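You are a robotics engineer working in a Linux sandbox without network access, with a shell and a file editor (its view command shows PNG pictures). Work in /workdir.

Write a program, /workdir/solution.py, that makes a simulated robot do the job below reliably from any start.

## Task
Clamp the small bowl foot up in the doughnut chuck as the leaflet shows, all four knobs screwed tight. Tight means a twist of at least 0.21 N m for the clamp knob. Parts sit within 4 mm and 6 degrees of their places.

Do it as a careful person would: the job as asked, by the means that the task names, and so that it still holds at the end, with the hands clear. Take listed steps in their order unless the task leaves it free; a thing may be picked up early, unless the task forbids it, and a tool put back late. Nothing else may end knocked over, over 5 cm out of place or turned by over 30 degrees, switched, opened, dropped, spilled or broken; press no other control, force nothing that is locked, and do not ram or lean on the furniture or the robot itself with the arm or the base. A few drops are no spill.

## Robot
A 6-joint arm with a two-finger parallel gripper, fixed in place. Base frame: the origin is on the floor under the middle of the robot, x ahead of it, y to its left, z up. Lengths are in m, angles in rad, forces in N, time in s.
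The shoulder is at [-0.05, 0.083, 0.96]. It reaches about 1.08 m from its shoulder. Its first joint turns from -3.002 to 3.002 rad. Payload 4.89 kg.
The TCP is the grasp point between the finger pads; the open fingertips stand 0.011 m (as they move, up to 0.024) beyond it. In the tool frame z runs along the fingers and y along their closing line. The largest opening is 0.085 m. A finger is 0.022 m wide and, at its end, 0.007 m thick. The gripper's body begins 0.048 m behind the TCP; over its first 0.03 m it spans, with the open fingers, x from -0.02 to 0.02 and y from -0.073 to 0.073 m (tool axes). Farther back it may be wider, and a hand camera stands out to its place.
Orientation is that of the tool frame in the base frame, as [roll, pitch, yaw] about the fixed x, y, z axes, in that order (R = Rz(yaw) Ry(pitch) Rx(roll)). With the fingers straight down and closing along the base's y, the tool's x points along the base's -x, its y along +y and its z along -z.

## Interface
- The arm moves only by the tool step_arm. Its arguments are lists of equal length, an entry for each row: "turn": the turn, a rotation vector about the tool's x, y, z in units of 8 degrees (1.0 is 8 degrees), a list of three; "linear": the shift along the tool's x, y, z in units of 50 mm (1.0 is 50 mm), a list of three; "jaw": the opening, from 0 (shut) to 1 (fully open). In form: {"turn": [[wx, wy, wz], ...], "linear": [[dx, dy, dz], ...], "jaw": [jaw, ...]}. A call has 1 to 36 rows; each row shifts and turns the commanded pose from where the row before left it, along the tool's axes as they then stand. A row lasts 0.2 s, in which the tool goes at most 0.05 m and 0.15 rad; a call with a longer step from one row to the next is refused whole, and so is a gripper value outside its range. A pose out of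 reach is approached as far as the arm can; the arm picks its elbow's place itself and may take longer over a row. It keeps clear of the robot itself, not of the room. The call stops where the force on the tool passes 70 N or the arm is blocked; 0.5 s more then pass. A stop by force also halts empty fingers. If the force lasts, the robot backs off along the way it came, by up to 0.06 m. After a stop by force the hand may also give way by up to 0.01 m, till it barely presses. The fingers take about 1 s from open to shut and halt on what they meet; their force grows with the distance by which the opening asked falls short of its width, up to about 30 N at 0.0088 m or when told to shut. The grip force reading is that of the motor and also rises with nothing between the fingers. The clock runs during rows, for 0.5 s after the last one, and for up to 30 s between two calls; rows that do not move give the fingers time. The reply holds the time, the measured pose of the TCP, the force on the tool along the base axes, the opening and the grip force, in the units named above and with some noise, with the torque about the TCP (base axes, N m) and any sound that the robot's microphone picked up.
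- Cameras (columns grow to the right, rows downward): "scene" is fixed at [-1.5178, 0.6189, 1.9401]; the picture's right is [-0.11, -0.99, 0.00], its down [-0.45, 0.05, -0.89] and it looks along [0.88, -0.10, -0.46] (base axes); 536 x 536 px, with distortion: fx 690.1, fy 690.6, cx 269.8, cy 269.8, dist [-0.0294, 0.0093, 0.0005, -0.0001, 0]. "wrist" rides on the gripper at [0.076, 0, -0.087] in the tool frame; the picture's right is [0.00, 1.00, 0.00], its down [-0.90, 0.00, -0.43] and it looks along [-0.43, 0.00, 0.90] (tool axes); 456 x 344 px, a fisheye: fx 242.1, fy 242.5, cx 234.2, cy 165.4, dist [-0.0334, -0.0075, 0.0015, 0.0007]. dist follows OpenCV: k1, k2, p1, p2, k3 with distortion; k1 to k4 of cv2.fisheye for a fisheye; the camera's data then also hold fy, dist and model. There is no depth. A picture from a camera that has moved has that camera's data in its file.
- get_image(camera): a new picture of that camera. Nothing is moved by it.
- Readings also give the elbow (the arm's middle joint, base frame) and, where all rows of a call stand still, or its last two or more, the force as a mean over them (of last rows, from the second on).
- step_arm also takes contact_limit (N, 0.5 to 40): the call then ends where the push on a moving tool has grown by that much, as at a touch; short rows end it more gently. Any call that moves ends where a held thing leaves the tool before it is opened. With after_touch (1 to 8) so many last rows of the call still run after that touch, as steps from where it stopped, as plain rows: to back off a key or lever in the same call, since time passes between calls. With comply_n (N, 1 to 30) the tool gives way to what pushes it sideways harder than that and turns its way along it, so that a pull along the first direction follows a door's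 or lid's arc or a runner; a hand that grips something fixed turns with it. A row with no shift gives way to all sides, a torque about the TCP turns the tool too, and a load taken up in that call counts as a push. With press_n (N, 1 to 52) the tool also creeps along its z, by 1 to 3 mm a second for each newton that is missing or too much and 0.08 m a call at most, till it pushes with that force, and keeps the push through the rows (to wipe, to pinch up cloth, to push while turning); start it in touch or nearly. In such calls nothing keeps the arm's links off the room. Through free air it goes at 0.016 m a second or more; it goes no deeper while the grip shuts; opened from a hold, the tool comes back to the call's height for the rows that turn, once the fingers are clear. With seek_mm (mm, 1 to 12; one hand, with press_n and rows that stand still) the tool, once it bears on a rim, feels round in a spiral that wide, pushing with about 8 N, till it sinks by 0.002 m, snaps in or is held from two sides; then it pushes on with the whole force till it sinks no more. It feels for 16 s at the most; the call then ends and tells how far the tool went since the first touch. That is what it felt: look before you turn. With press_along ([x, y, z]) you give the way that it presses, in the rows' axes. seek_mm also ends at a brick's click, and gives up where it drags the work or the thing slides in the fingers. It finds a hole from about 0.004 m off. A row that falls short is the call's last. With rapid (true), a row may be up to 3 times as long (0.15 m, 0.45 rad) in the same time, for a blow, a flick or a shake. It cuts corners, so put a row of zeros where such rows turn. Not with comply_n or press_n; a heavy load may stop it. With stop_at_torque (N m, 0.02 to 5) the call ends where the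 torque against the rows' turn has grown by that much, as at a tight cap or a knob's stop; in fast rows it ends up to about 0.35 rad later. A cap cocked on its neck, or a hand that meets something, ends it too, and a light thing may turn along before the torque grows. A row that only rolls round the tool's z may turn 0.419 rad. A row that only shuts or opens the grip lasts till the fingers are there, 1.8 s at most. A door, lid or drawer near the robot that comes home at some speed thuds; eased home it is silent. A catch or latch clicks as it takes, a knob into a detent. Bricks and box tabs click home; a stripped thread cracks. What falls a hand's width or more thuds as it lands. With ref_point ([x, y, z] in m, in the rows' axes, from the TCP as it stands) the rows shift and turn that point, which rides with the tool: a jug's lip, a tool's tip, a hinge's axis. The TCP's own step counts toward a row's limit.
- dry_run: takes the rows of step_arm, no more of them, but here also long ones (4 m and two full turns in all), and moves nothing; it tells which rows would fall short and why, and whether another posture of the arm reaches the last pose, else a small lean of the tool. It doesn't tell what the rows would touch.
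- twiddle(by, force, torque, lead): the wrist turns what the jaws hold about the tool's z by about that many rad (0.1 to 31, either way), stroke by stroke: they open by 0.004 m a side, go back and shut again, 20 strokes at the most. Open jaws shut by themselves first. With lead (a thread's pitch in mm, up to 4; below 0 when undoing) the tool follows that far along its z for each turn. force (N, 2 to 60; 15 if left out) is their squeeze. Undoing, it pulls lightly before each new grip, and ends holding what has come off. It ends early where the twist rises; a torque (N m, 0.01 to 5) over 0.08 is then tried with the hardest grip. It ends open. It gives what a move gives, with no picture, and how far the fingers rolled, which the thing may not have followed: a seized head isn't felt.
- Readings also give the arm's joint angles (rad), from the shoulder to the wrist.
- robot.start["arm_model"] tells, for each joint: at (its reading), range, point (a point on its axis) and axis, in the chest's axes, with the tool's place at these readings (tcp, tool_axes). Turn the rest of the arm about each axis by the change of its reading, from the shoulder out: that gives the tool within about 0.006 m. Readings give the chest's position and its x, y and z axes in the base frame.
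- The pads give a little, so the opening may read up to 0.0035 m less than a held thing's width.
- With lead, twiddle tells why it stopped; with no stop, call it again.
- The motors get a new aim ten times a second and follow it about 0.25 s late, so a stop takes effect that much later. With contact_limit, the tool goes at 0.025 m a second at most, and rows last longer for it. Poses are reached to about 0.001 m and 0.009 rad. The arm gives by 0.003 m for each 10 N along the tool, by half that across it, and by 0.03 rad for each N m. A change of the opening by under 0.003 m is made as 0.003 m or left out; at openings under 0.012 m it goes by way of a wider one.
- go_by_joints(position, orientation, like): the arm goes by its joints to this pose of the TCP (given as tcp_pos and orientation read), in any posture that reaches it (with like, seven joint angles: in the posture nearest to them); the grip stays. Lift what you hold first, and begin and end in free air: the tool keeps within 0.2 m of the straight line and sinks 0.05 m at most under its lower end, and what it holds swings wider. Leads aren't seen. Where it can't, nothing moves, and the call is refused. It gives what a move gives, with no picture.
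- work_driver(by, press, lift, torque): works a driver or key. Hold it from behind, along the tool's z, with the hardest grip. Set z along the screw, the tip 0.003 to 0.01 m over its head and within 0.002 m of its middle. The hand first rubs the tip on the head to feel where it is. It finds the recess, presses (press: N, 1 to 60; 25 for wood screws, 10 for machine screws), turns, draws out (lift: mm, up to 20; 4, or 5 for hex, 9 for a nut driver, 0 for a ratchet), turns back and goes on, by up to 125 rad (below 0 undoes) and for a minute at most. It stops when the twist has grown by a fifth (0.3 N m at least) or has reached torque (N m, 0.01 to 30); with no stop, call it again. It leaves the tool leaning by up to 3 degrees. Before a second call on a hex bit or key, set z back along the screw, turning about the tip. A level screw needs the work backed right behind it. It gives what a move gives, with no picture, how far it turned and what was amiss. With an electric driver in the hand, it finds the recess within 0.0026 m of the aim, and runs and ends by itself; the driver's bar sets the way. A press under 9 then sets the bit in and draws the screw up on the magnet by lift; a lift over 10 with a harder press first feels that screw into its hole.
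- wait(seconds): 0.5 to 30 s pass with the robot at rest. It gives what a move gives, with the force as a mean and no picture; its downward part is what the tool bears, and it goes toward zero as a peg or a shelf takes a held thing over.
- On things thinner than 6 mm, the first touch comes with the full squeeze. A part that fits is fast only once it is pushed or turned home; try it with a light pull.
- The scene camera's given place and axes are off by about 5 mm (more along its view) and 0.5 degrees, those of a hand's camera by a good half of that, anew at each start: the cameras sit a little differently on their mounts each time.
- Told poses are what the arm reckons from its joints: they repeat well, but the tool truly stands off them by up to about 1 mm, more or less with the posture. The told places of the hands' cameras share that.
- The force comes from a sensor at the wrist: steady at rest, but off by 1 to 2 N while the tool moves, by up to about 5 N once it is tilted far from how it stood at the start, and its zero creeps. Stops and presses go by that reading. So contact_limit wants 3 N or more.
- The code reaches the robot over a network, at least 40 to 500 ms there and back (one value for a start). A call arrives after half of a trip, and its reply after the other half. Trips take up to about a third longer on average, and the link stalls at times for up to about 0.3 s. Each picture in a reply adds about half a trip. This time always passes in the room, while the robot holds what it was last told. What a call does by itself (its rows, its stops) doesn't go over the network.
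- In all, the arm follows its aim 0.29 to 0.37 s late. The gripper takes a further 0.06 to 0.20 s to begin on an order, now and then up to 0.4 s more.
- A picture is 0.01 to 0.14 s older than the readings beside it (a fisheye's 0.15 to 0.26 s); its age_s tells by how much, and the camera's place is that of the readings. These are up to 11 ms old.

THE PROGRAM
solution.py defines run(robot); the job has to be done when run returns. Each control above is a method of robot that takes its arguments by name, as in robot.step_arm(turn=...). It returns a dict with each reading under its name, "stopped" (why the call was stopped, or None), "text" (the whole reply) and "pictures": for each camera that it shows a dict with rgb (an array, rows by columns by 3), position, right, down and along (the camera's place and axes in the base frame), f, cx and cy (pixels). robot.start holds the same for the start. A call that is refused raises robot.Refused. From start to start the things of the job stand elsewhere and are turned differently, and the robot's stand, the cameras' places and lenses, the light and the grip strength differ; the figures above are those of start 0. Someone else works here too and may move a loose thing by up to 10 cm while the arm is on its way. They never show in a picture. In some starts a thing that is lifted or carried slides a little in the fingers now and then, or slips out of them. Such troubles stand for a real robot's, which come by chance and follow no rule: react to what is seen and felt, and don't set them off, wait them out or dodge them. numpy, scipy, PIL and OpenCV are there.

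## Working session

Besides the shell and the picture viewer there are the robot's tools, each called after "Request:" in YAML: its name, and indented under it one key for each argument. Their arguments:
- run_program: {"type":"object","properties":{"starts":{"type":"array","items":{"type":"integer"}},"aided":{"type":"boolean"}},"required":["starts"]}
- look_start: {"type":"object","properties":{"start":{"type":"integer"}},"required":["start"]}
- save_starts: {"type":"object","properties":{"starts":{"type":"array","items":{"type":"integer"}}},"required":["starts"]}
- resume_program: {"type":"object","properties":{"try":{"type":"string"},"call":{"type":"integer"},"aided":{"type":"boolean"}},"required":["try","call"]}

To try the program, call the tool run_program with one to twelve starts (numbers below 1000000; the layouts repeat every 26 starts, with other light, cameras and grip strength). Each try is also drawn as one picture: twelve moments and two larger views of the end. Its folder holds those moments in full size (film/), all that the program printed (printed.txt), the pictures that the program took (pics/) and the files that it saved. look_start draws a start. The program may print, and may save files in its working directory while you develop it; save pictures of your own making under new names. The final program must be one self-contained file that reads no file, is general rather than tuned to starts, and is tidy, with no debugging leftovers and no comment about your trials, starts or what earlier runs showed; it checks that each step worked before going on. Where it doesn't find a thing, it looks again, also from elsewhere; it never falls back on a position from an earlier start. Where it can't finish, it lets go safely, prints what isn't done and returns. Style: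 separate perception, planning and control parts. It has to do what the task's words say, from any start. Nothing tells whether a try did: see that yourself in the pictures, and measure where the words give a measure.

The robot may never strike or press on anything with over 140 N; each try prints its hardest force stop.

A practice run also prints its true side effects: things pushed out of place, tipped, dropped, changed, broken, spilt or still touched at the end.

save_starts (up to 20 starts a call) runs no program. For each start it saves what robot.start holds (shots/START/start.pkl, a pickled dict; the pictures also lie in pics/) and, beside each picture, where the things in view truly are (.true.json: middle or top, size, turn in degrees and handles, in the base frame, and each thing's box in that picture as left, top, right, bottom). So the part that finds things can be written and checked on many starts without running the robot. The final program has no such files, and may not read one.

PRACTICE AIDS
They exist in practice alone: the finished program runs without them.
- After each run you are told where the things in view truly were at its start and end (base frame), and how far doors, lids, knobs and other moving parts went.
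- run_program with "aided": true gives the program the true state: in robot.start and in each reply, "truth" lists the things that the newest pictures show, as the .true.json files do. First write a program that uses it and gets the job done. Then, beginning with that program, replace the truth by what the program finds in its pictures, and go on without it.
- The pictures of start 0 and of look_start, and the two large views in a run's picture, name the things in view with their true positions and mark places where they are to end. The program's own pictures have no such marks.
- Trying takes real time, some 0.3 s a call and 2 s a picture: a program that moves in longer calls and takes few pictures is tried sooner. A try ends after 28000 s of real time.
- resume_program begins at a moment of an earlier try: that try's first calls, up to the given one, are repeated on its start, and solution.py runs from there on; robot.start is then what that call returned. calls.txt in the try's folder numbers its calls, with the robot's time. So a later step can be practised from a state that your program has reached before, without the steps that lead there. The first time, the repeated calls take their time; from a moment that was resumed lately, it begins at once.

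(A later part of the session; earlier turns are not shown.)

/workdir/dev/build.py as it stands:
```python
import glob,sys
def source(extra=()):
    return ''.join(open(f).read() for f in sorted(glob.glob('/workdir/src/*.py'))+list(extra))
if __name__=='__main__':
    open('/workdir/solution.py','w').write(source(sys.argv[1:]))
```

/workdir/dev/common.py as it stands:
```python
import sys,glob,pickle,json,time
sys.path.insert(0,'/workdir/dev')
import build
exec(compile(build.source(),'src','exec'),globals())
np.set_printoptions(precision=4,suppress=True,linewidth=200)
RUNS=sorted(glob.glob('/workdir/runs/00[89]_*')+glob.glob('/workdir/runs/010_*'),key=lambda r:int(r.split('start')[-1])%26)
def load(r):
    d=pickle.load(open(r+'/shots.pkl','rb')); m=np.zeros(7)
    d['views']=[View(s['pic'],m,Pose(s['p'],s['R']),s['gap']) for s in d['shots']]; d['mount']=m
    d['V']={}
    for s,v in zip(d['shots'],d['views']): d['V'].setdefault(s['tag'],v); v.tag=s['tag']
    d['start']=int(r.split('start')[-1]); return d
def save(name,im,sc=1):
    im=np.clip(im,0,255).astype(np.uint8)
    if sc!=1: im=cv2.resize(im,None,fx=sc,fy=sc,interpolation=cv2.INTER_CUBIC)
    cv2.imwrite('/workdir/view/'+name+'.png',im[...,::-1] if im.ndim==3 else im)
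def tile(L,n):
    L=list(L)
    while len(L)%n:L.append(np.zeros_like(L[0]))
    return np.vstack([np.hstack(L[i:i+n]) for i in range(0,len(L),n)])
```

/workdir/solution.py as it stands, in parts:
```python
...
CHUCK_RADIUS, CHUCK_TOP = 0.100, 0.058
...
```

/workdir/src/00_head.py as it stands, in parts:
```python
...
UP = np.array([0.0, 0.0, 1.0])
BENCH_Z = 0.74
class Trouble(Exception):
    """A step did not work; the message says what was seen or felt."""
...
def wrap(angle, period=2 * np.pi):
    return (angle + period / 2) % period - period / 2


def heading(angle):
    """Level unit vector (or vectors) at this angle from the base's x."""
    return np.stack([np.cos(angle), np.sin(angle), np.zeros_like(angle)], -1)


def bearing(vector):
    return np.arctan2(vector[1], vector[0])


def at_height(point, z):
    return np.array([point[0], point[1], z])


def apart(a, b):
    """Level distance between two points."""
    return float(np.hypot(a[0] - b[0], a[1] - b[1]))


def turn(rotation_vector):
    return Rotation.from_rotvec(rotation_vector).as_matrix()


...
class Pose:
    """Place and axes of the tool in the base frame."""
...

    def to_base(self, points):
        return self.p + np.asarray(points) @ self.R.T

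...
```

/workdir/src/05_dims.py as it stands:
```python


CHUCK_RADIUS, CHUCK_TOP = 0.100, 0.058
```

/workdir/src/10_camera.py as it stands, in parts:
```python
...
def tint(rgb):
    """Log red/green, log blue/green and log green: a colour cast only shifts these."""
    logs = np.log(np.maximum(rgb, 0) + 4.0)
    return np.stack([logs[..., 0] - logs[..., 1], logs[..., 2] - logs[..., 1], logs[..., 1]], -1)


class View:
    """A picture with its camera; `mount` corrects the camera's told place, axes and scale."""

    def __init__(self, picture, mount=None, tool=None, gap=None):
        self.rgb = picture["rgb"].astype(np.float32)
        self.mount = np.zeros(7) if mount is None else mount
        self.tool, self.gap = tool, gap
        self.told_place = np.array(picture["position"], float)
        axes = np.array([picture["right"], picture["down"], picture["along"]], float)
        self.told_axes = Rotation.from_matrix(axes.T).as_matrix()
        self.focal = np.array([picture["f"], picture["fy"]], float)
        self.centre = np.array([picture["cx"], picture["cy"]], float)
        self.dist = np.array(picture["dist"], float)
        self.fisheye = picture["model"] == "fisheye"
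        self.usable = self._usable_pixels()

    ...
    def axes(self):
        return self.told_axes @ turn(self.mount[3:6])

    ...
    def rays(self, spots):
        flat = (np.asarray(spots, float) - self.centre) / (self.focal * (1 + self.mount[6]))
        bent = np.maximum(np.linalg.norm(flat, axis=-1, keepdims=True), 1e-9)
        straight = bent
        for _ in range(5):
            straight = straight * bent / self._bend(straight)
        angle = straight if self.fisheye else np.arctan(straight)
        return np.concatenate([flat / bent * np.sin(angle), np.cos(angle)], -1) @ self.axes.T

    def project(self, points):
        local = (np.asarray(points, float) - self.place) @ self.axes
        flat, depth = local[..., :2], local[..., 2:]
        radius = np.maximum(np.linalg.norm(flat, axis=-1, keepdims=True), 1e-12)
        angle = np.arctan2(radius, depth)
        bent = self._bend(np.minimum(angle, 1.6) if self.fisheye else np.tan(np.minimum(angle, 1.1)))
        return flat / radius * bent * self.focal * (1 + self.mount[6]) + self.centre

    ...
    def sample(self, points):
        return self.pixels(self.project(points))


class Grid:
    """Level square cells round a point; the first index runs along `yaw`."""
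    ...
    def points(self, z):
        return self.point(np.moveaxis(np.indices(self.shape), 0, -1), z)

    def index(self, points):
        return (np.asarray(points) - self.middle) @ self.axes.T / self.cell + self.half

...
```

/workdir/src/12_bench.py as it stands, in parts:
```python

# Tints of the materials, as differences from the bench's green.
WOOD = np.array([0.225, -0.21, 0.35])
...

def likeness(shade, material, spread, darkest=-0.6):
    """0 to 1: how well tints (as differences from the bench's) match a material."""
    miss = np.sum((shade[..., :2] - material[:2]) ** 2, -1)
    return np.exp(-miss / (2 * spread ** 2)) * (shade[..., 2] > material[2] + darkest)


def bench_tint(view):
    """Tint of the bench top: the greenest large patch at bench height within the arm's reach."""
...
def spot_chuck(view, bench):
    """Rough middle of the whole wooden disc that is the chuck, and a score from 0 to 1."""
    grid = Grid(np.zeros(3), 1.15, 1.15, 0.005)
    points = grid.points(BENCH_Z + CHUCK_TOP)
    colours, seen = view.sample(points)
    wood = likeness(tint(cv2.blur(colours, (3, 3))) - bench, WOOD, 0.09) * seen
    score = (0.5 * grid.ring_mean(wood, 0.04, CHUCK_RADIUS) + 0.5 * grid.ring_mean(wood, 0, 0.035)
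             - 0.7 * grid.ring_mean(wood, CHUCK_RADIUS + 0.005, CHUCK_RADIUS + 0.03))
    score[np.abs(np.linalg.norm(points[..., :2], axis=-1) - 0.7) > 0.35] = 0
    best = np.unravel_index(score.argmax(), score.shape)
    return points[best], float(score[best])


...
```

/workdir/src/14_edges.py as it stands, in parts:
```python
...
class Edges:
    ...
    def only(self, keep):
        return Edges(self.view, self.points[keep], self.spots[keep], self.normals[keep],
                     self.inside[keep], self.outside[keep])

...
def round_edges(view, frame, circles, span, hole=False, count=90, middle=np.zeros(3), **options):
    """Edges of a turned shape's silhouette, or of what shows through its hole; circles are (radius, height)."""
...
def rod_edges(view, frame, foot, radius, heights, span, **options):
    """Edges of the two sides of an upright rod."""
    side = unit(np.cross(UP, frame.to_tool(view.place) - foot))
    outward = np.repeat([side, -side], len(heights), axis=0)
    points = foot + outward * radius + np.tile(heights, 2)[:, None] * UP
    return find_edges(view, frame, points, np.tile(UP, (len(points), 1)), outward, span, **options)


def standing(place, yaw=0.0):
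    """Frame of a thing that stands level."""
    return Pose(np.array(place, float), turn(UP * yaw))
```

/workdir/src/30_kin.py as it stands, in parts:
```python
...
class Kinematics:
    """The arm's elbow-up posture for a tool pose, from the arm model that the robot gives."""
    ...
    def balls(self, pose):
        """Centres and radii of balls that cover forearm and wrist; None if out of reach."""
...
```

View /workdir/view/a.png

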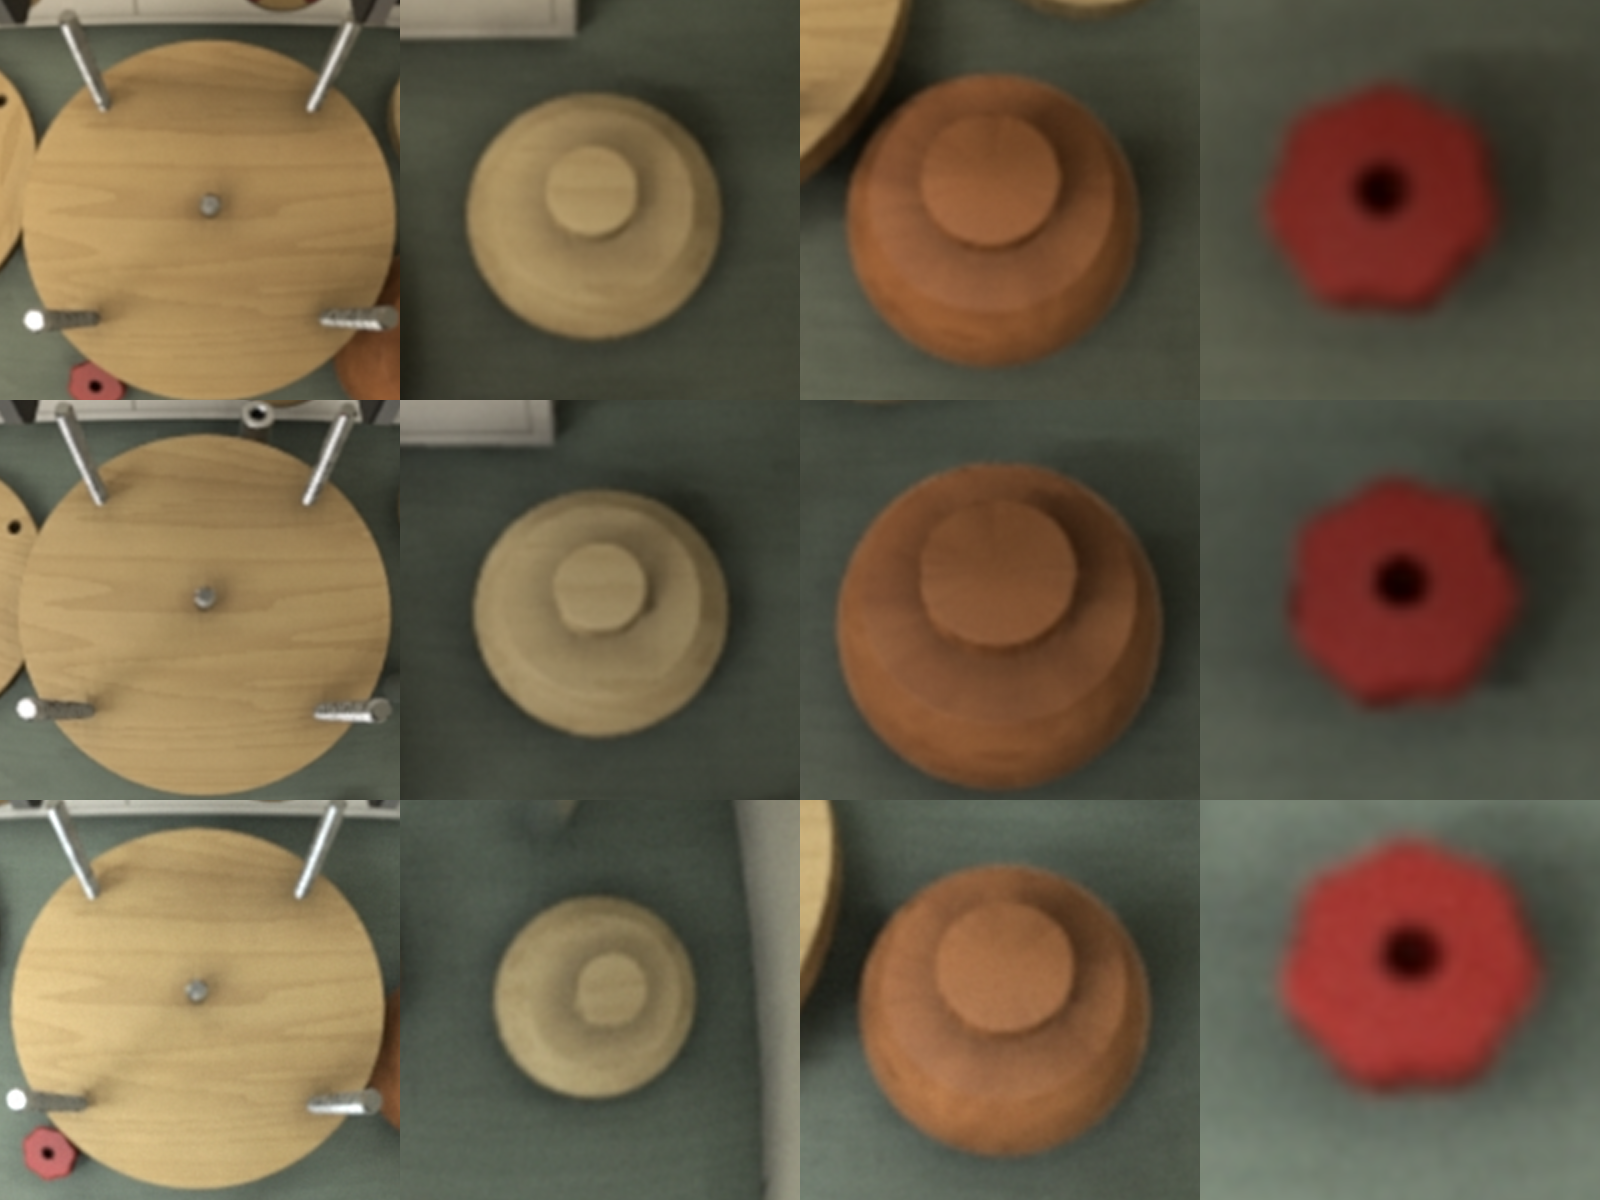

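```bash
cd /workdir; sed -i 's/0.100, 0.058/0.096, 0.056/' src/05_dims.py; cat > dev/t4.py <<'E'
exec(open('/workdir/dev/common.py').read())
CH=np.array([[1.0,-1.0,0],[.5,.5,-1.0]])
def bundle(d,show=False):
    b=bench_tint(d['V']['first']); m=d['mount']
    # x: mount6, cx cy cz yaw R | 4x(stud x,y) rs
    yaw=d['yaw']+np.pi/4
    st=heading(yaw+np.arange(4)*np.pi/2)[:,:2]*.078
    x=np.r_[m[:6],d['chuck'][:2],.796,.096,st.ravel(),.004]
    V=[v for v in d['views'] if v.tag[0]=='c' and v.tag[1].isdigit() or v.tag in('s1',)]
    for it,span in enumerate((9,4,5,3,2,2)):
        E=[];S=[]
        f=standing(x[6:9])
        for v in V:
            e=round_edges(v,f,[(x[9],0),(x[9],-.018)],span)
            e=e.only((likeness(e.inside-b,WOOD,.1)>.4)&(np.linalg.norm((e.outside-b)[:,:2],axis=1)<.1)&(e.points[:,2]==0))
            E.append((x[9],e))
            if it>1:
              for k in range(4):
                foot=np.r_[x[10+2*k:12+2*k],0]
                e=rod_edges(v,f,foot,x[18],np.arange(.008,.08,.002),min(span,3),weights=CH)
                e=e.only((likeness(e.outside-b,WOOD,.1)>.4)&(likeness(e.inside-b,WOOD,.1,-9)<.3))
                S.append((k,foot,x[18],e))
        def res(x):
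            m[:6]=x[:6]; r=[]
            for r0,e in E:
                P=x[6:9]+e.points*[x[9]/r0,x[9]/r0,1]; r.append(np.sum((e.view.project(P)-e.spots)*e.normals,-1))
            for k,foot,r0,e in S:
                P=x[6:9]+(e.points-foot)*[x[18]/r0,x[18]/r0,1]+np.r_[x[10+2*k:12+2*k],0]; r.append(np.sum((e.view.project(P)-e.spots)*e.normals,-1))
            return np.concatenate(r+[x[:6]/[.003,.003,.003,.006,.006,.006]*.3,[(x[8]-.796)/.001*.3],(x[10:18]-st.ravel())*10,[(x[18]-.004)*10]])
        s=least_squares(res,x,loss='soft_l1',f_scale=.3,x_scale=1e-3); x=s.x; r=res(x)
    S4=x[10:18].reshape(4,2)
    print(d['start'],'m',np.round(x[:6]*1000,1),'med %.2f'%(np.median(abs(r))),len(r),sum(len(s[3].points) for s in S),np.round(x[8:10]*1000,2),'r',np.round(np.linalg.norm(S4,axis=1)*1000,2),'ang',np.round(np.degrees(wrap(np.arctan2(S4[:,1],S4[:,0]),np.pi/2)),2),'rs %.2f'%(x[18]*1000))
    return x
if __name__=='__main__':
    for i,r in enumerate(RUNS[:10]): bundle(load(r),i<2)
E
time python3 dev/t4.py
```

```text
26 m [-2.8  1.  -2.1  0.7  1.2 -9.7] med 0.12 1877 1395 [795.37  96.09] r [78.93 79.12 79.03 78.6 ] ang [0.86 0.57 0.51 0.53] rs 3.92
27 m [ 0.5 -0.9 -0.8 -1.3 -4.9  5.8] med 0.13 1987 1339 [794.38  95.7 ] r [78.33 78.71 79.03 78.97] ang [-0.31 -0.13 -0.14 -0.44] rs 3.89
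28 m [ 0.  -1.2  2.9 -4.  -0.3  2. ] med 0.14 1864 1437 [795.38  96.09] r [79.32 79.2  79.34 79.36] ang [-0.06 -0.1  -0.   -0.23] rs 3.92
29 m [-1.9 -0.3 -1.2 -1.4  9.7 -6.6] med 0.12 1972 1422 [795.58  95.66] r [78.43 78.85 78.91 78.31] ang [0.52 0.4  0.28 0.21] rs 3.91
30 m [ 0.7  0.   0.5  4.2 -0.7  7.6] med 0.14 1932 1383 [796.79  95.29] r [78.29 78.44 78.42 78.07] ang [-0.11 -0.36 -0.33 -0.21] rs 3.82
31 m [-2.4 -2.9 -2.1 -3.5  5.8 -2.9] med 0.13 1954 1294 [796.16  95.45] r [78.66 78.98 78.9  78.55] ang [0.71 0.57 0.56 0.56] rs 3.91
32 m [ 1.2 -3.  -3.1 -7.4 -3.2 12.5] med 0.13 1927 1345 [796.4   96.03] r [79.02 79.17 79.32 78.63] ang [-0.39 -0.53 -0.65 -0.79] rs 3.88
33 m [-1.9 -1.3  3.7 -5.4  4.9  3.5] med 0.12 1900 1454 [797.01  95.9 ] r [78.88 79.07 79.02 79.  ] ang [ 0.08 -0.15 -0.06  0.05] rs 3.91
34 m [ 2.3  0.3  0.5 -6.4 -0.3  1.9] med 0.09 1874 1336 [796.2  96. ] r [79.55 79.31 79.06 79.34] ang [-0.22 -0.35 -0.28 -0.15] rs 3.93
9 m [-3.1 -1.  -5.3 -0.7  3.3 -5.6] med 0.12 1926 1391 [796.11  96.1 ] r [78.8  79.23 79.21 79.35] ang [0.17 0.16 0.21 0.27] rs 3.93
real	0m19.462s
user	0m28.709s
sys	0m0.194s
```

```bash
cd /workdir; cat > dev/t3.py <<'E'
exec(open('/workdir/dev/common.py').read())
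def crop(v,P,h=40,sc=5):
    c=v.project(P); M=np.array([[-sc,0,sc*(c[0]+h)],[0,-sc,sc*(c[1]+h)]],float)
    return cv2.warpAffine(v.rgb,M,(2*h*sc,2*h*sc),flags=cv2.INTER_CUBIC)
L=[]
for r in RUNS:
    d=load(r)
    for v in d['views']:
        if v.tag=='sleeve':
            k=min([np.array(t['centre']) for t in d['truth'] if 'sleeve' in t['name']],key=lambda p:apart(p,v.tool.p))
            L.append(crop(v,at_height(k,.785),33,3))
print(len(L))
save('a',tile(L[:40],8))
E
python3 dev/t3.py; python3 - <<'E'
exec(open('/workdir/dev/common.py').read())
for r in RUNS:
    d=pickle.load(open(r+'/shots.pkl','rb')); c=d['chuck']; D,L=heading(d['yaw']),heading(d['yaw']+np.pi/2)
    s=int(r.split('start')[-1])
    print(s%26,'yaw%4.0f'%np.degrees(d['yaw']),'c%.2f'%apart(c,[.06,0]),' '.join('%s %.2f/%.2f'%(n[:3],max(apart(t['centre'],[.06,0]) for t in d['truth'] if n in t['name'].split()),min(apart(t['centre'],c) for t in d['truth'] if n in t['name'].split())) for n in('block','pad','bowl','collar','ring','sleeve','knob') if any(n in t['name'].split() for t in d['truth'])), 'minL %.2f'%min((np.array(t['centre'])-c)@L for t in d['truth']),len(d['truth']))
E
```

```text
47
0 yaw  45 c0.75 blo 0.86/0.19 pad 0.88/0.43 bow 0.72/0.16 col 0.68/0.38 rin 0.76/0.19 sle 1.02/0.28 kno 0.65/0.11 minL -0.32 13
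1 yaw  45 c0.74 blo 0.83/0.19 pad 0.97/0.51 bow 0.70/0.17 col 0.77/0.44 rin 0.78/0.23 sle 0.88/0.28 kno 0.87/0.14 minL -0.35 14
2 yaw  46 c0.63 blo 0.71/0.17 pad 0.83/0.49 bow 0.55/0.15 col 0.70/0.51 rin 0.62/0.15 sle 0.75/0.24 kno 0.69/0.17 minL -0.29 13
3 yaw  45 c0.64 blo 0.75/0.20 pad 0.85/0.44 bow 0.63/0.24 col 0.64/0.47 rin 0.66/0.19 sle 0.82/0.12 kno 0.79/0.15 minL -0.36 13
4 yaw  45 c0.80 blo 0.90/0.16 pad 0.91/0.49 bow 0.77/0.16 col 0.73/0.48 rin 0.82/0.24 sle 1.02/0.11 kno 0.83/0.12 minL -0.26 13
5 yaw  45 c0.72 blo 0.85/0.22 pad 0.84/0.48 bow 0.67/0.18 col 0.67/0.50 rin 0.71/0.25 sle 1.04/0.16 kno 0.62/0.14 minL -0.32 13
6 yaw  45 c0.65 blo 0.75/0.31 pad 0.79/0.51 bow 0.68/0.16 col 0.62/0.47 rin 0.68/0.23 sle 0.88/0.14 kno 0.55/0.12 minL -0.34 14
7 yaw  45 c0.64 blo 0.67/0.13 pad 0.75/0.36 bow 0.51/0.21 col 0.87/0.54 rin 0.62/0.17 sle 0.90/0.26 kno 0.71/0.12 minL -0.33 13
8 yaw  45 c0.79 blo 0.96/0.27 pad 0.91/0.40 bow 0.72/0.18 col 0.76/0.46 rin 0.78/0.16 sle 0.89/0.11 kno 0.73/0.15 minL -0.34 13
9 yaw -45 c0.74 blo 0.97/0.30 pad 0.93/0.48 bow 0.70/0.17 col 0.75/0.51 rin 0.76/0.19 sle 0.85/0.11 kno 0.84/0.17 minL -0.33 13
10 yaw -45 c0.79 blo 0.84/0.19 pad 1.04/0.48 bow 0.71/0.27 col 0.92/0.51 rin 0.85/0.25 sle 0.89/0.11 kno 0.84/0.14 minL -0.31 13
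11 yaw -45 c0.57 blo 0.76/0.26 pad 0.71/0.50 bow 0.58/0.24 col 0.57/0.52 rin 0.54/0.19 sle 0.84/0.20 kno 0.73/0.11 minL -0.33 13
12 yaw  45 c0.70 blo 0.93/0.29 pad 0.89/0.45 bow 0.75/0.14 col 0.70/0.51 rin 0.70/0.21 sle 0.78/0.12 kno 0.69/0.18 minL -0.31 13
13 yaw  45 c0.69 blo 0.85/0.29 pad 0.83/0.46 bow 0.68/0.23 col 0.69/0.49 rin 0.69/0.18 sle 0.85/0.15 kno 0.59/0.15 minL -0.35 14
14 yaw  45 c0.64 blo 0.71/0.15 pad 0.85/0.45 bow 0.60/0.24 col 0.69/0.42 rin 0.63/0.22 sle 0.84/0.15 kno 0.80/0.15 minL -0.35 13
15 yaw  46 c0.79 blo 1.03/0.34 pad 0.94/0.46 bow 0.66/0.16 col 0.80/0.49 rin 0.83/0.18 sle 0.91/0.17 kno 0.84/0.16 minL -0.36 13
16 yaw  45 c0.68 blo 0.94/0.36 pad 0.86/0.48 bow 0.60/0.19 col 0.72/0.50 rin 0.71/0.26 sle 0.83/0.22 kno 0.65/0.11 minL -0.34 12
17 yaw  45 c0.79 blo 1.02/0.31 pad 0.97/0.45 bow 0.82/0.19 col 0.87/0.52 rin 0.82/0.23 sle 0.97/0.12 kno 0.83/0.28 minL -0.36 13
18 yaw  45 c0.70 blo 0.78/0.14 pad 0.85/0.47 bow 0.59/0.15 col 0.72/0.49 rin 0.70/0.18 sle 0.93/0.26 kno 0.68/0.14 minL -0.31 13
19 yaw  45 c0.74 blo 0.76/0.28 pad 0.94/0.51 bow 0.66/0.17 col 0.74/0.42 rin 0.76/0.17 sle 0.96/0.15 kno 0.72/0.12 minL -0.36 13
20 yaw -45 c0.72 blo 0.84/0.15 pad 0.81/0.48 bow 0.71/0.15 col 0.67/0.52 rin 0.72/0.23 sle 0.89/0.25 kno 0.65/0.12 minL -0.33 14
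21 yaw  45 c0.75 blo 0.71/0.17 pad 0.84/0.48 bow 0.89/0.30 col 0.67/0.48 rin 0.77/0.19 sle 0.82/0.15 kno 0.62/0.13 minL -0.36 14
22 yaw  45 c0.64 blo 0.70/0.19 pad 0.78/0.46 bow 0.52/0.16 col 0.62/0.49 rin 0.68/0.23 sle 0.88/0.23 kno 0.57/0.13 minL -0.29 13
23 yaw  45 c0.70 blo 0.81/0.16 pad 0.87/0.47 bow 0.63/0.17 col 0.67/0.52 rin 0.69/0.25 sle 0.83/0.25 kno 0.72/0.13 minL -0.34 13
24 yaw  45 c0.69 blo 0.79/0.15 pad 0.82/0.42 bow 0.65/0.20 col 0.70/0.50 rin 0.71/0.17 sle 0.89/0.14 kno 0.66/0.14 minL -0.34 13
25 yaw  45 c0.80 blo 1.03/0.29 pad 0.96/0.40 bow 0.76/0.16 col 0.81/0.46 rin 0.80/0.16 sle 0.88/0.15 kno 0.82/0.16 minL -0.34 13
```

View /workdir/view/a.png

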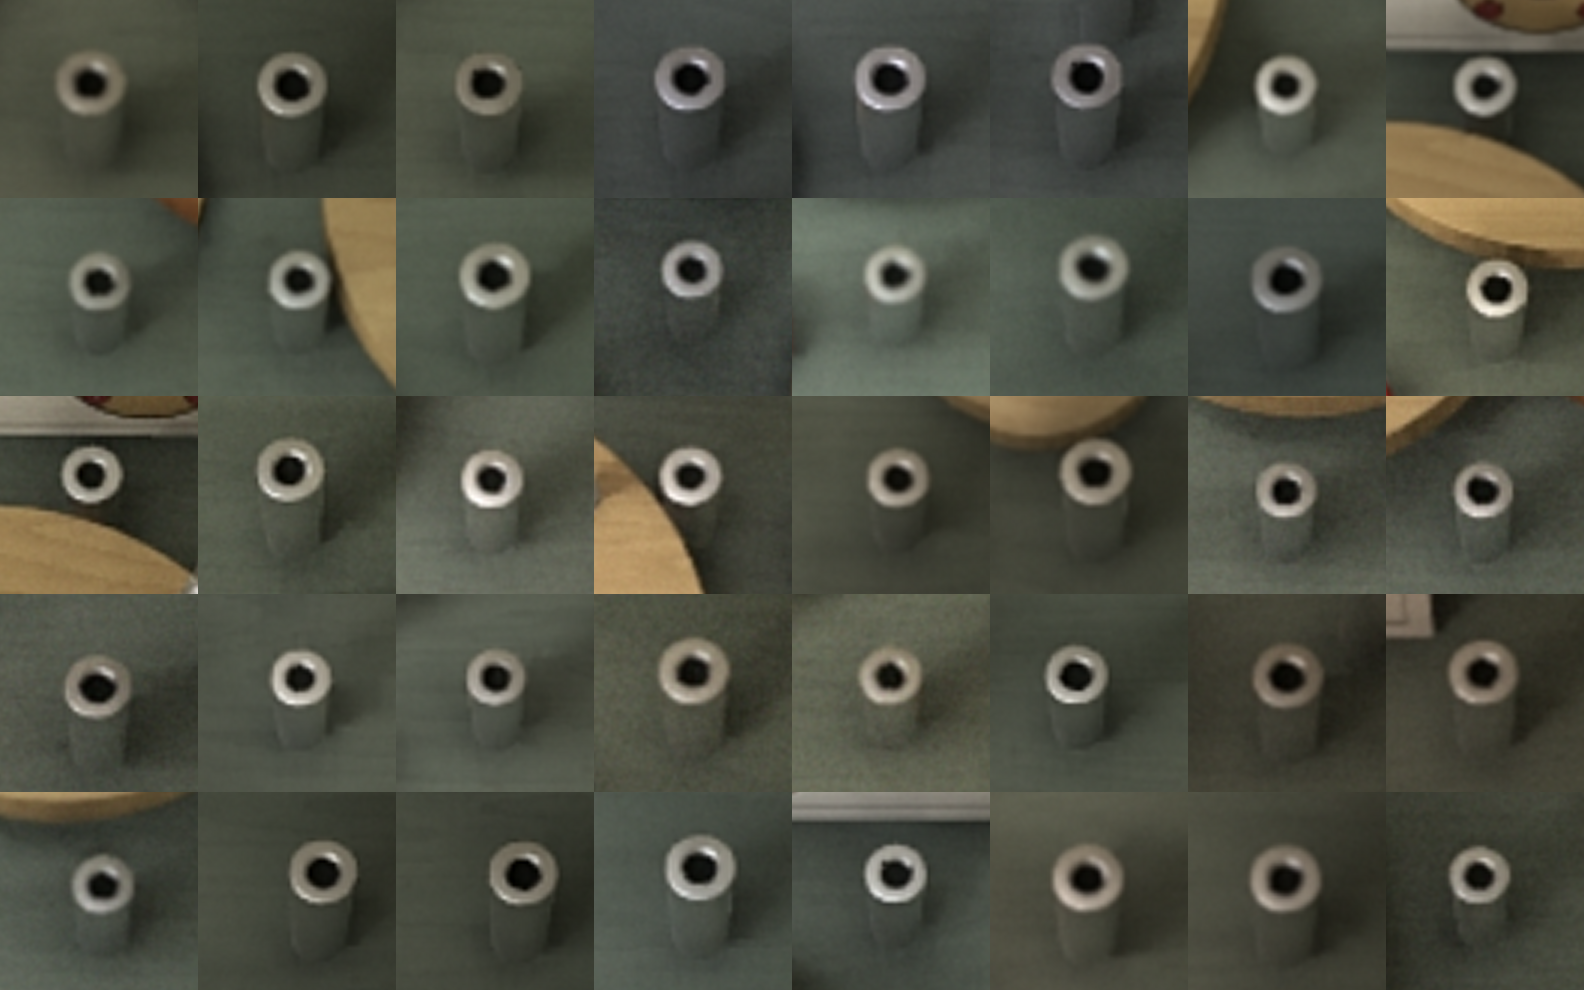

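```bash
cd /workdir; cat > dev/t5.py <<'E'
exec(open('/workdir/dev/common.py').read())
L=[]
for r in [RUNS[i] for i in (0,3,9,11,15,20)]:
    d=load(r); g=Grid(d['chuck'],.75,.75,.004,d['yaw'])
    for z,tags in ((0,['first']),(0,['c3']),(.74,['s0']),):
        v=d['V'][tags[0]]
        c,s=v.sample(g.points(z)); im=np.ascontiguousarray((c*s[...,None])[::-1,::-1])*1.3
        for l in (-.4,-.5,-.6):
            j=int(g.shape[1]-1-(g.half[1]+l/.004)); im[::4,j]=(255,0,0)
        for l in (-.2,.3,.4):
            j=int(g.shape[0]-1-(g.half[0]+l/.004)); im[j,::4]=(255,255,0)
        L.append(im[40:,100:])
save('a',tile(L,6))
E
python3 dev/t5.py
```

```text
(no output)
```

View /workdir/view/a.png

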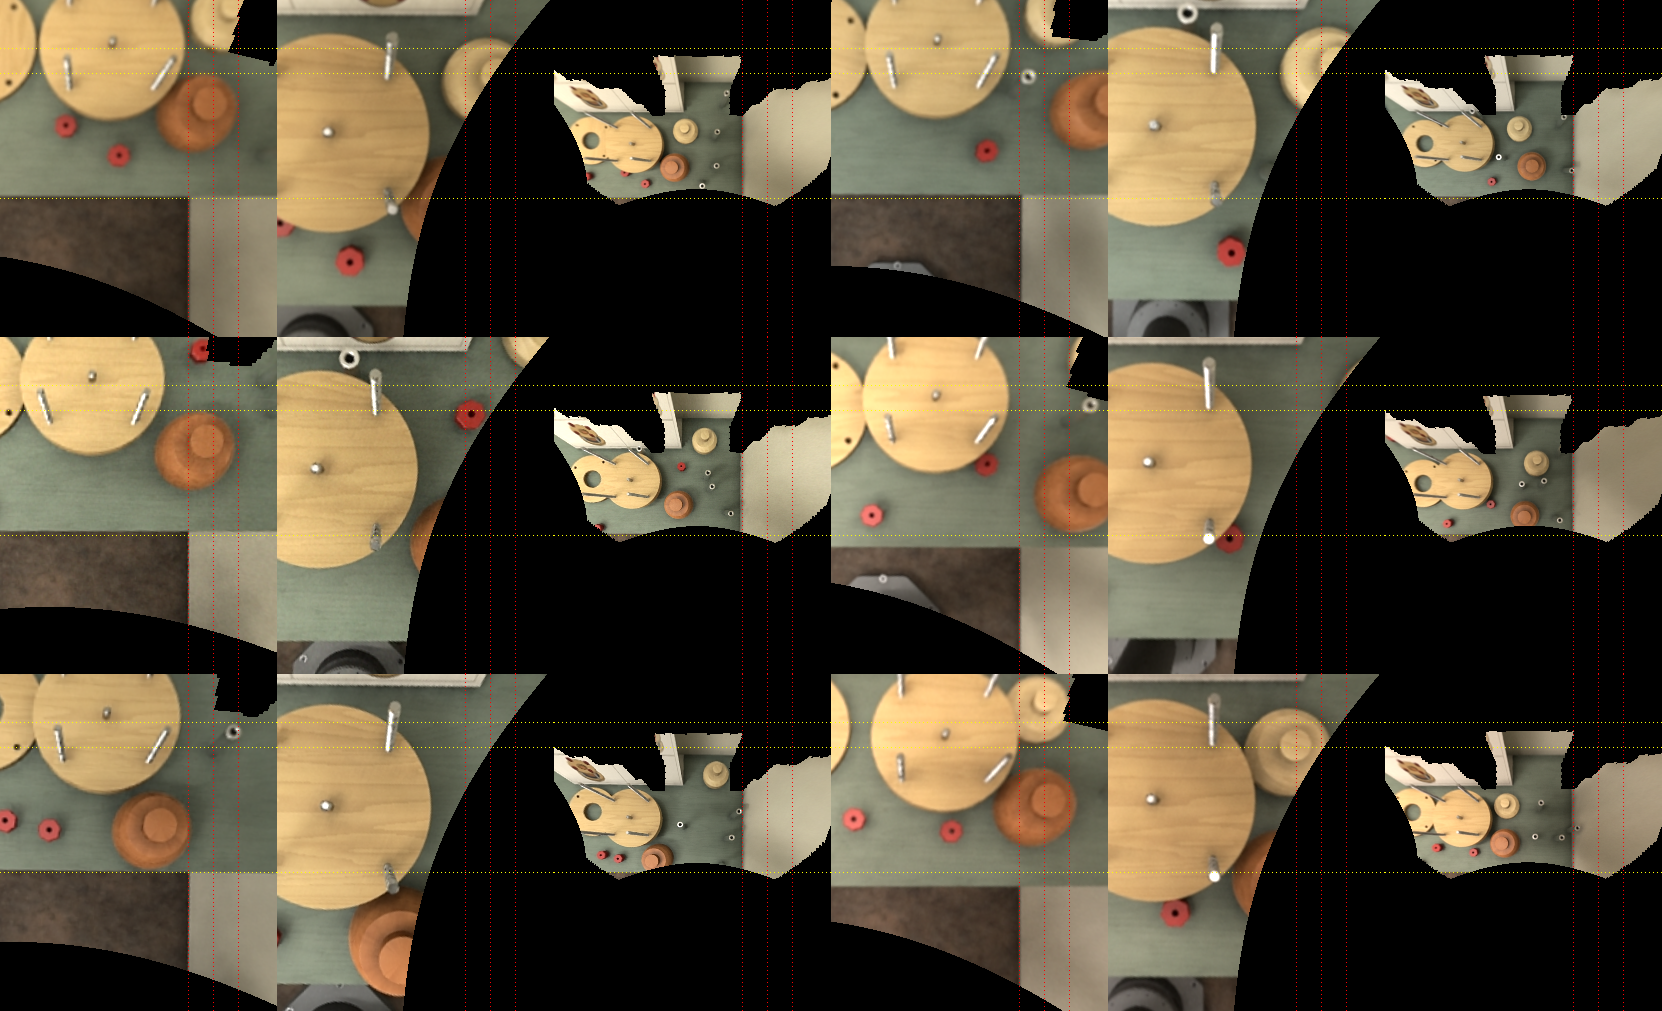

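```bash
cd /workdir; python3 - <<'E'
exec(open('/workdir/dev/common.py').read())
st=pickle.load(open('shots/0/start.pkl','rb')); K=Kinematics(st)
m=st['arm_model']
for k in m: print(k,np.array(m[k]))
print(vars(K))
for r in RUNS[:26]:
    d=pickle.load(open(r+'/shots.pkl','rb')); c=d['chuck']; D,L=heading(d['yaw']),heading(d['yaw']+np.pi/2)
    w=[]
    for s in d['shots']:
        b=K.balls(Pose(s['p'],s['R']))
        if b is None: continue
        l=(b[0]-c)@L; w.append((l.min().round(3),int(l.argmin()),s['tag'],((s['p']-c)@L).round(3)))
    print(r[-2:],[str(x) for x in min(w)],end=' | ')
E
```

```text
at [ 0.924  -0.0611  0.      1.7539  1.6926  1.5708  0.9242]
range [[-2.9671  2.9671]
 [-1.6581  1.9548]
 [ 0.      0.    ]
 [ 0.0349  2.8623]
 [-1.1519  4.7648]
 [-2.9671  2.9671]
 [-3.0543  3.0543]]
point [[ 0.06    0.      0.    ]
 [-0.0501  0.0832  0.    ]
 [-0.0501  0.0832  0.    ]
 [ 0.0388 -0.0165  0.4242]
 [ 0.2733  0.294   0.3765]
 [ 0.1719  0.3706  0.3765]
 [ 0.2322  0.4503  0.2765]]
axis [[ 0.      0.      1.    ]
 [-0.798   0.6026  0.    ]
 [ 0.      0.      0.    ]
 [-0.798   0.6026  0.    ]
 [ 0.798  -0.6026  0.    ]
 [-0.6026 -0.798   0.0003]
 [-0.0001 -0.0003 -1.    ]]
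slides [False False False False False False False]
tcp [0.2321 0.4503 0.1344]
tool_axes [[-1.      0.0001  0.0001]
 [ 0.0001  1.     -0.0003]
 [-0.0001 -0.0003 -1.    ]]
{'shoulder': array([0.0601, 0.    , 0.9601]), 'upper_arm': np.float64(0.42499517617597454), 'forearm': np.float64(0.392015037848193), 'forearm_side': np.float64(0.006963987015225486), 'wrist_side': np.float64(0.1340447473619167), 'wrist_link': np.float64(0.09996738), 'hand_link': np.float64(0.24207006999999997), 'elbow_range': (0.28491, 2.76234), 'roll_limit': 2.99433}
26 ['-0.279', '3', 's0', '-0.22'] | 27 ['-0.336', '3', 'sleeve', '-0.269'] | 28 ['-0.316', '3', 'sleeve', '-0.25'] | 29 ['-0.285', '3', 's0', '-0.22'] | 30 ['-0.319', '3', 'sleeve', '-0.261'] | 31 ['-0.266', '3', 'block', '-0.213'] | 32 ['-0.274', '3', 'sleeve', '-0.217'] | 33 ['-0.291', '3', 'sleeve', '-0.248'] | 34 ['-0.3', '3', 'block', '-0.221'] | t9 ['-0.324', '3', 'sleeve', '-0.257'] | 36 ['-0.339', '3', 'bowl', '-0.25'] | 37 ['-0.281', '3', 'sleeve', '-0.269'] | 38 ['-0.281', '3', 'sleeve', '-0.248'] | 39 ['-0.279', '3', 's0', '-0.22'] | 40 ['-0.311', '3', 'sleeve', '-0.24'] | 41 ['-0.301', '3', 's0', '-0.219'] | 16 ['-0.31', '3', 'sleeve', '-0.264'] | 43 ['-0.291', '3', 's0', '-0.22'] | 44 ['-0.315', '3', 'sleeve', '-0.269'] | 45 ['-0.332', '3', 'sleeve', '-0.265'] | 46 ['-0.3', '3', 'sleeve', '-0.261'] | 47 ['-0.282', '3', 's0', '-0.221'] | 48 ['-0.279', '3', 'sleeve', '-0.21'] | 49 ['-0.29', '3', 'sleeve', '-0.245'] | 50 ['-0.279', '3', 's0', '-0.22'] | 51 ['-0.314', '3', 'sleeve', '-0.254'] | 
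```

```bash
cd /workdir; ls runs/009_start36/ runs/009_start36/film; cat runs/009_start36/printed.txt | tail -5
```

```text
runs/009_start36/:
calls.txt
film
film.png
pics
printed.txt
shots.pkl
solution.py

runs/009_start36/film:
00_0s.png
01_6s.png
02_16s.png
03_24s.png
04_32s.png
05_44s.png
06_58s.png
07_64s.png
08_69s.png
09_76s.png
10_87s.png
11_91s.png
chuck [ 0.66  -0.51   0.798] 0.8886300921440125 -45.19424046668917 [-0.03872228 -0.13277125  4.849534  ]
```

```bash
cd /workdir; python3 - <<'E'
import re
s=open('src/10_camera.py').read()
s=s.replace('''`mount` corrects the camera's told place, axes and scale."""''','''`mount` corrects the camera's told place and axes."""''')
s=s.replace('np.zeros(7)','np.zeros(6)').replace('(self.focal * (1 + self.mount[6]))','self.focal').replace('self.focal * (1 + self.mount[6])','self.focal').replace('self.mount[3:6]','self.mount[3:]')
open('src/10_camera.py','w').write(s)
for f in ('src/40_arm.py','dev/common.py'):
    s=open(f).read().replace('np.zeros(7)','np.zeros(6)'); open(f,'w').write(s)
s=open('src/12_bench.py').read()
i=s.index('# Tints of'); j=s.index('def likeness')
s=s[:i]+s[j:]
s=s.replace('BENCH_Z + CHUCK_TOP','CHUCK_Z')
open('src/12_bench.py','w').write(s)
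s=open('src/00_head.py').read()
s=s.replace('''    def to_base(self, points):''','''    def nudged(self, twist):
        """Shifted by twist[:3] and turned about its own origin by twist[3:], both in base axes."""
        return Pose(self.p + twist[:3], turn(twist[3:]) @ self.R)

    def __matmul__(self, other):
        return Pose(self.to_base(other.p), self.R @ other.R)

    def inverse(self):
        return Pose(-self.p @ self.R, self.R.T)

    def to_base(self, points):''')
open('src/00_head.py','w').write(s)
E
cat > src/05_dims.py <<'E'


# ------------------------------------------------------------------- the parts

# Tints of the materials (see `tint`), as differences from the bench's green.
WOOD = np.array([0.225, -0.21, 0.35])
RUBBER = np.array([-0.24, 0.37, -0.17])
CORK = np.array([0.36, -0.34, 0.19])
CHERRY = np.array([0.49, -0.31, -0.15])
RED = np.array([1.0, 0.06, -0.5])

# The chuck's frame lies in the middle of its disc's top, with a stud on its x axis.
CHUCK_Z, CHUCK_RADIUS, CHUCK_THICKNESS = BENCH_Z + 0.056, 0.096, 0.018
STUDS = 0.079 * heading(np.arange(4) * np.pi / 2)
STUD_RADIUS, STUD_HEIGHT, PIN_HEIGHT = 0.004, 0.084, 0.015


@dataclass(frozen=True, eq=False)
class Kind:
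    """A turned part; its frame lies in the middle of its underside."""
    name: str
    material: np.ndarray
    profile: tuple
    bore: float = 0.0

    @property
    def radius(self):
        return max(radius for radius, _ in self.profile)

    @property
    def height(self):
        return self.profile[-1][1]


BLOCK = Kind("centring block", WOOD, ((0.048, 0), (0.048, 0.009), (0.036, 0.027), (0.015, 0.027), (0.015, 0.040)))
PAD = Kind("rim pad", RUBBER, ((0.068, 0), (0.068, 0.008)), bore=0.0493)
BOWL = Kind("bowl", CHERRY, ((0.056, 0), (0.055, 0.015), (0.044, 0.04), (0.022, 0.048), (0.022, 0.060)))
COLLAR = Kind("cork collar", CORK, ((0.044, 0), (0.044, 0.008)), bore=0.0232)
SLEEVE = Kind("stop sleeve", None, ((0.0095, 0), (0.0095, 0.062)), bore=0.0045)
RING = Kind("clamp ring", WOOD, ((0.092, 0), (0.092, 0.012)), bore=0.034)
KNOB = Kind("clamp knob", RED, ((0.010, 0), (0.010, 0.008), (0.0152, 0.008), (0.0152, 0.018)), bore=0.004)
RING_HOLE = 0.005
E
cat > src/16_fit.py <<'E'


def solve(misses, count):
    """Parameters, in units of their spread, that make the misses (pixels) smallest."""
    def costs(values):
        return np.concatenate([misses(values), 0.4 * values])
    return least_squares(costs, np.zeros(count), loss="soft_l1", f_scale=0.3, diff_step=1e-4, max_nfev=25).x


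def chuck_edges(view, frame, bench, span, studs):
    rim = round_edges(view, frame, [(CHUCK_RADIUS, 0), (CHUCK_RADIUS, -CHUCK_THICKNESS)], span)
    found = [rim.only((likeness(rim.inside - bench, WOOD, 0.1) > 0.4) & (rim.points[:, 2] == 0)
                      & (np.linalg.norm((rim.outside - bench)[:, :2], axis=1) < 0.1))]
    for foot in STUDS if studs else ():
        rod = rod_edges(view, frame, foot, STUD_RADIUS, np.arange(0.008, 0.08, 0.003), span, weights=OPPONENT[:2])
        found.append(rod.only((likeness(rod.outside - bench, WOOD, 0.1) > 0.4)
                              & (likeness(rod.inside - bench, WOOD, 0.1, darkest=-9) < 0.3)))
    return found


def stud_yaw(views, middle, bench):
    """Yaw of the chuck: where four upright rods that are not wood stand on its disc."""
    yaws = np.radians(np.arange(-45, 45, 0.5))
    feet = np.linalg.norm(STUDS[0]) * heading(yaws[:, None] + np.arange(4) * np.pi / 2)
    points = middle + feet[:, :, None] + np.linspace(0.004, 0.02, 5)[:, None] * UP
    score = np.zeros(len(yaws))
    for view in views:
        colours, seen = view.sample(points)
        score += np.sum(seen * (1 - likeness(tint(colours) - bench, WOOD, 0.1, darkest=-9)), (1, 2))
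    return yaws[ndimage.gaussian_filter1d(score, 3, mode="wrap").argmax()]


def measure_chuck(views, middle, bench):
    """Frame of the empty chuck. The views' common camera mount is set right along with it."""
    mount, first = views[0].mount, standing(at_height(middle, CHUCK_Z))
    spread = np.array([0.003] * 3 + [0.006] * 3 + [0.02, 0.02, 0.0005, 0.05])

    def placed(values):
        steps = values * spread
        mount[:] = steps[:6]
        return first.nudged(np.r_[steps[6:9], 0, 0, steps[9]])

    frame = first
    for span, studs in ((10, False), (4, False), (4, True), (2, True)):
        if studs:
            first = standing(at_height(frame.p, CHUCK_Z), stud_yaw(views, frame.p, bench))
            frame = standing(frame.p, bearing(first.R[:, 0])) if span > 2 else frame
        found = [edges for view in views for edges in chuck_edges(view, frame, bench, span, studs)]
        frame = placed(solve(lambda values: all_misses(found, placed(values)), len(spread)))
    misses = np.abs(all_misses(found, frame))
    if len(misses) < 400 or np.median(misses) > 0.35:
        raise Trouble("what was taken for the chuck does not match its outline")
    return frame


def all_misses(found, frame):
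    return np.concatenate([edges.misses(frame) for edges in found] + [np.zeros(0)])
E
cat > dev/t6.py <<'E'
exec(open('/workdir/dev/common.py').read())
out={}
for r in RUNS:
    d=load(r); b=bench_tint(d['V']['first']); t=time.time()
    res=[]
    for tags in (['s0','s1','s2','c0','c1','c2','c3','c4','c5','c6'],['s0','s2','c1','c2','c3'],['s0','s2','c2','c4','c5']):
        d['mount'][:]=0
        f=measure_chuck([d['V'][k] for k in tags],d['chuck'],b); res.append(np.r_[d['mount'],f.p,bearing(f.R[:,0])]*1000)
    out[r]=res[0]/1000
    print(r[-2:],np.round(res[0],1),np.round((res[1]-res[0])[[0,1,2,6,7,9]],1),np.round((res[2]-res[0])[[0,1,2,6,7,9]],1),'%.1fs'%(time.time()-t))
pickle.dump(out,open('/workdir/dev/calib.pkl','wb'))
E
python3 dev/t6.py
```

```text
26 [ -2.7   1.2  -2.2   1.4  -1.1  -1.1 691.3 410.3 795.9   1.4] [-0.1 -0.1 -0.   0.1  0.   0. ] [-0.  -0.3 -0.1 -0.1  0.   0.2] 1.4s
27 [  0.5   0.1  -2.8  -0.4  -4.    0.1 654.2 446.4 795.7   0.5] [ 0.3  0.2 -0.1  0.  -0.1  0.4] [-0.4  0.2 -0.1 -0.1  0.1 -0.1] 1.1s
28 [  0.2  -0.8   2.8  -3.6  -0.7   0.1 549.4 412.1 796.   -0.4] [ 0.1  0.  -0.   0.1  0.   0.2] [-0.  -0.3 -0.1 -0.2  0.1  0.2] 1.3s
29 [ -1.4   0.5  -2.6   0.2   6.6  -0.4 549.5 411.4 796.   -1.1] [0.4 0.2 0.1 0.1 0.  0.7] [ 0.2 -0.  -0.1 -0.1  0.1 -0.1] 1.2s
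30 [  0.5   0.5  -0.8   5.5   0.9   3.8 725.7 446.9 796.1  -0.1] [-0.1 -0.3  0.1  0.1  0.   0. ] [ 0.2 -0.4 -0.   0.  -0.1 -1. ] 1.2s
31 [ -1.8  -1.9  -3.5  -1.    1.7   5.4 693.  341.6 796.    0.6] [0.4 0.2 0.  0.  0.1 0.4] [ 0.6 -0.1 -0.2 -0.  -0.  -0.9] 1.4s
32 [  1.1  -2.8  -2.4  -6.3  -1.4   4.9 621.7 341.2 795.9  -1.9] [ 0.6 -0.1  0.  -0.1  0.1  1.9] [-0.4 -0.7 -0.   0.  -0.1 -1.3] 1.5s
33 [ -1.8  -1.4   4.4  -4.9   4.8   2.9 549.2 410.1 796.1  -0.2] [ 0.2  0.1  0.  -0.   0.1  0.2] [-0.  -0.   0.  -0.   0.   0.6] 1.3s
34 [  2.1   0.5   0.9  -5.9   0.9  -0.4 692.  480.7 796.   -1.7] [ 0.   0.  -0.1  0.   0.  -0.2] [ 0.2  0.   0.   0.  -0.   0.3] 1.4s
t9 [  -3.    -0.9   -4.8   -0.3    2.5   -3.   516.8 -585.3  796.     0.6] [-0.1 -0.2  0.1  0.  -0.  -0.3] [ 0.2 -0.2 -0.1 -0.1 -0.1 -0.3] 1.5s
36 [  -0.1   -1.    -0.6   -5.3    0.3   -3.5  659.9 -514.5  795.9   -0.4] [-0.3  0.1 -0.  -0.  -0.1 -0.8] [ 0.2 -0.1 -0.1  0.1  0.1  1. ] 1.0s
37 [   0.3   -0.4    0.1   -2.5    4.2    3.2  305.2 -515.7  796.    -0.2] [ 0.2 -0.1  0.1  0.1 -0.   1. ] [-0.2 -0.1 -0.1 -0.1  0.  -1.5] 1.2s
38 [ -2.2   2.1  -5.1  -7.1   3.9   1.2 655.7 374.8 796.   -2. ] [ 0.5  0.  -0.  -0.1  0.1  0.6] [ 0.4  0.1  0.   0.  -0.1 -0.1] 1.4s
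39 [ -0.9   0.6  -4.3  -5.5   2.    3.6 622.3 411.7 795.8  -0.6] [ 0.2  0.   0.1  0.  -0.1  0.1] [ 0.3 -0.1 -0.   0.   0.  -0.8] 1.1s
40 [ -1.   -0.7   1.2  -3.6   1.7  -2.  551.1 411.5 795.9  -0.6] [ 0.3  0.4 -0.2 -0.   0.1  1.4] [-0.4 -0.1 -0.2 -0.1  0.1 -0.2] 1.0s
41 [ -2.6  -1.1   5.5  -0.8  -0.9  -0.3 655.6 518.3 796.   -0.4] [ 0.1  0.  -0.   0.   0.1  0.1] [ 0.2 -0.4  0.1 -0.   0.   0.3] 1.4s
16 [ -1.2   1.2  -2.2  -3.    2.2   1.9 586.1 447.2 795.9   0.4] [ 0.1  0.  -0.1 -0.1 -0.1 -0.1] [0.2 0.3 0.  0.1 0.  0. ] 1.3s
43 [  3.8   1.6   1.2  -7.7  -0.5  -2.4 689.9 483.7 795.9  -0.1] [ 0.1  0.  -0.   0.1 -0.  -0. ] [-0.1 -0.1 -0.1 -0.1 -0.  -0.6] 1.7s
44 [  5.5  -1.   -1.9  -8.8   4.5  -4.9 656.8 375.2 795.9  -0.5] [ 0.2  0.1 -0.1 -0.1  0.   0.5] [ 0.1  0.   0.1 -0.   0.1  0.1] 1.5s
45 [  0.4  -0.1   3.   -2.7   3.9  -1.8 657.3 447.4 796.1  -1.3] [ 0.3  0.1  0.  -0.   0.1  0.4] [-0.1 -0.3  0.  -0.   0.   0.2] 1.1s
46 [   0.3    1.7    3.3   -2.5    3.2    1.   377.2 -655.4  796.    -0.6] [ 0.2 -0.1 -0.   0.   0.   1. ] [-0.2  0.1  0.   0.1  0.1 -0.6] 1.5s
47 [ -2.9  -0.4  -6.    0.2   4.2   0.2 691.  411.  795.8   0.3] [ 0.1 -0.1 -0.1  0.  -0.1  0.5] [ 0.5  0.2 -0.1 -0.1  0.1 -0.2] 1.6s
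48 [ -3.3   1.3   3.3  -2.7   1.1   1.6 584.  376.6 795.9   0.1] [ 0.3  0.  -0.   0.   0.   0.6] [-0.1 -0.1  0.  -0.1  0.1 -0.1] 1.5s
49 [ -0.1  -1.4   4.6 -10.4  -3.5  -0.7 656.3 374.6 795.8  -1. ] [-0.   0.1 -0.3 -0.1 -0.1 -0.3] [-0.1  0.3 -0.1  0.   0.1 -0. ] 1.5s
50 [  0.6  -1.    2.9  -1.6   3.8   3.3 620.  412.6 796.   -0.1] [ 0.1 -0.2  0.1  0.1  0.   0.8] [-0.2 -0.2 -0.1 -0.1  0.  -0.6] 1.3s
51 [  3.4  -3.4   1.1  -4.3   0.2   3.4 725.6 445.4 796.   -2.5] [ 0.4 -0.4  0.  -0.1  0.1  1.4] [ 0.3 -0.3  0.2  0.1 -0.1 -0. ] 1.4s
```

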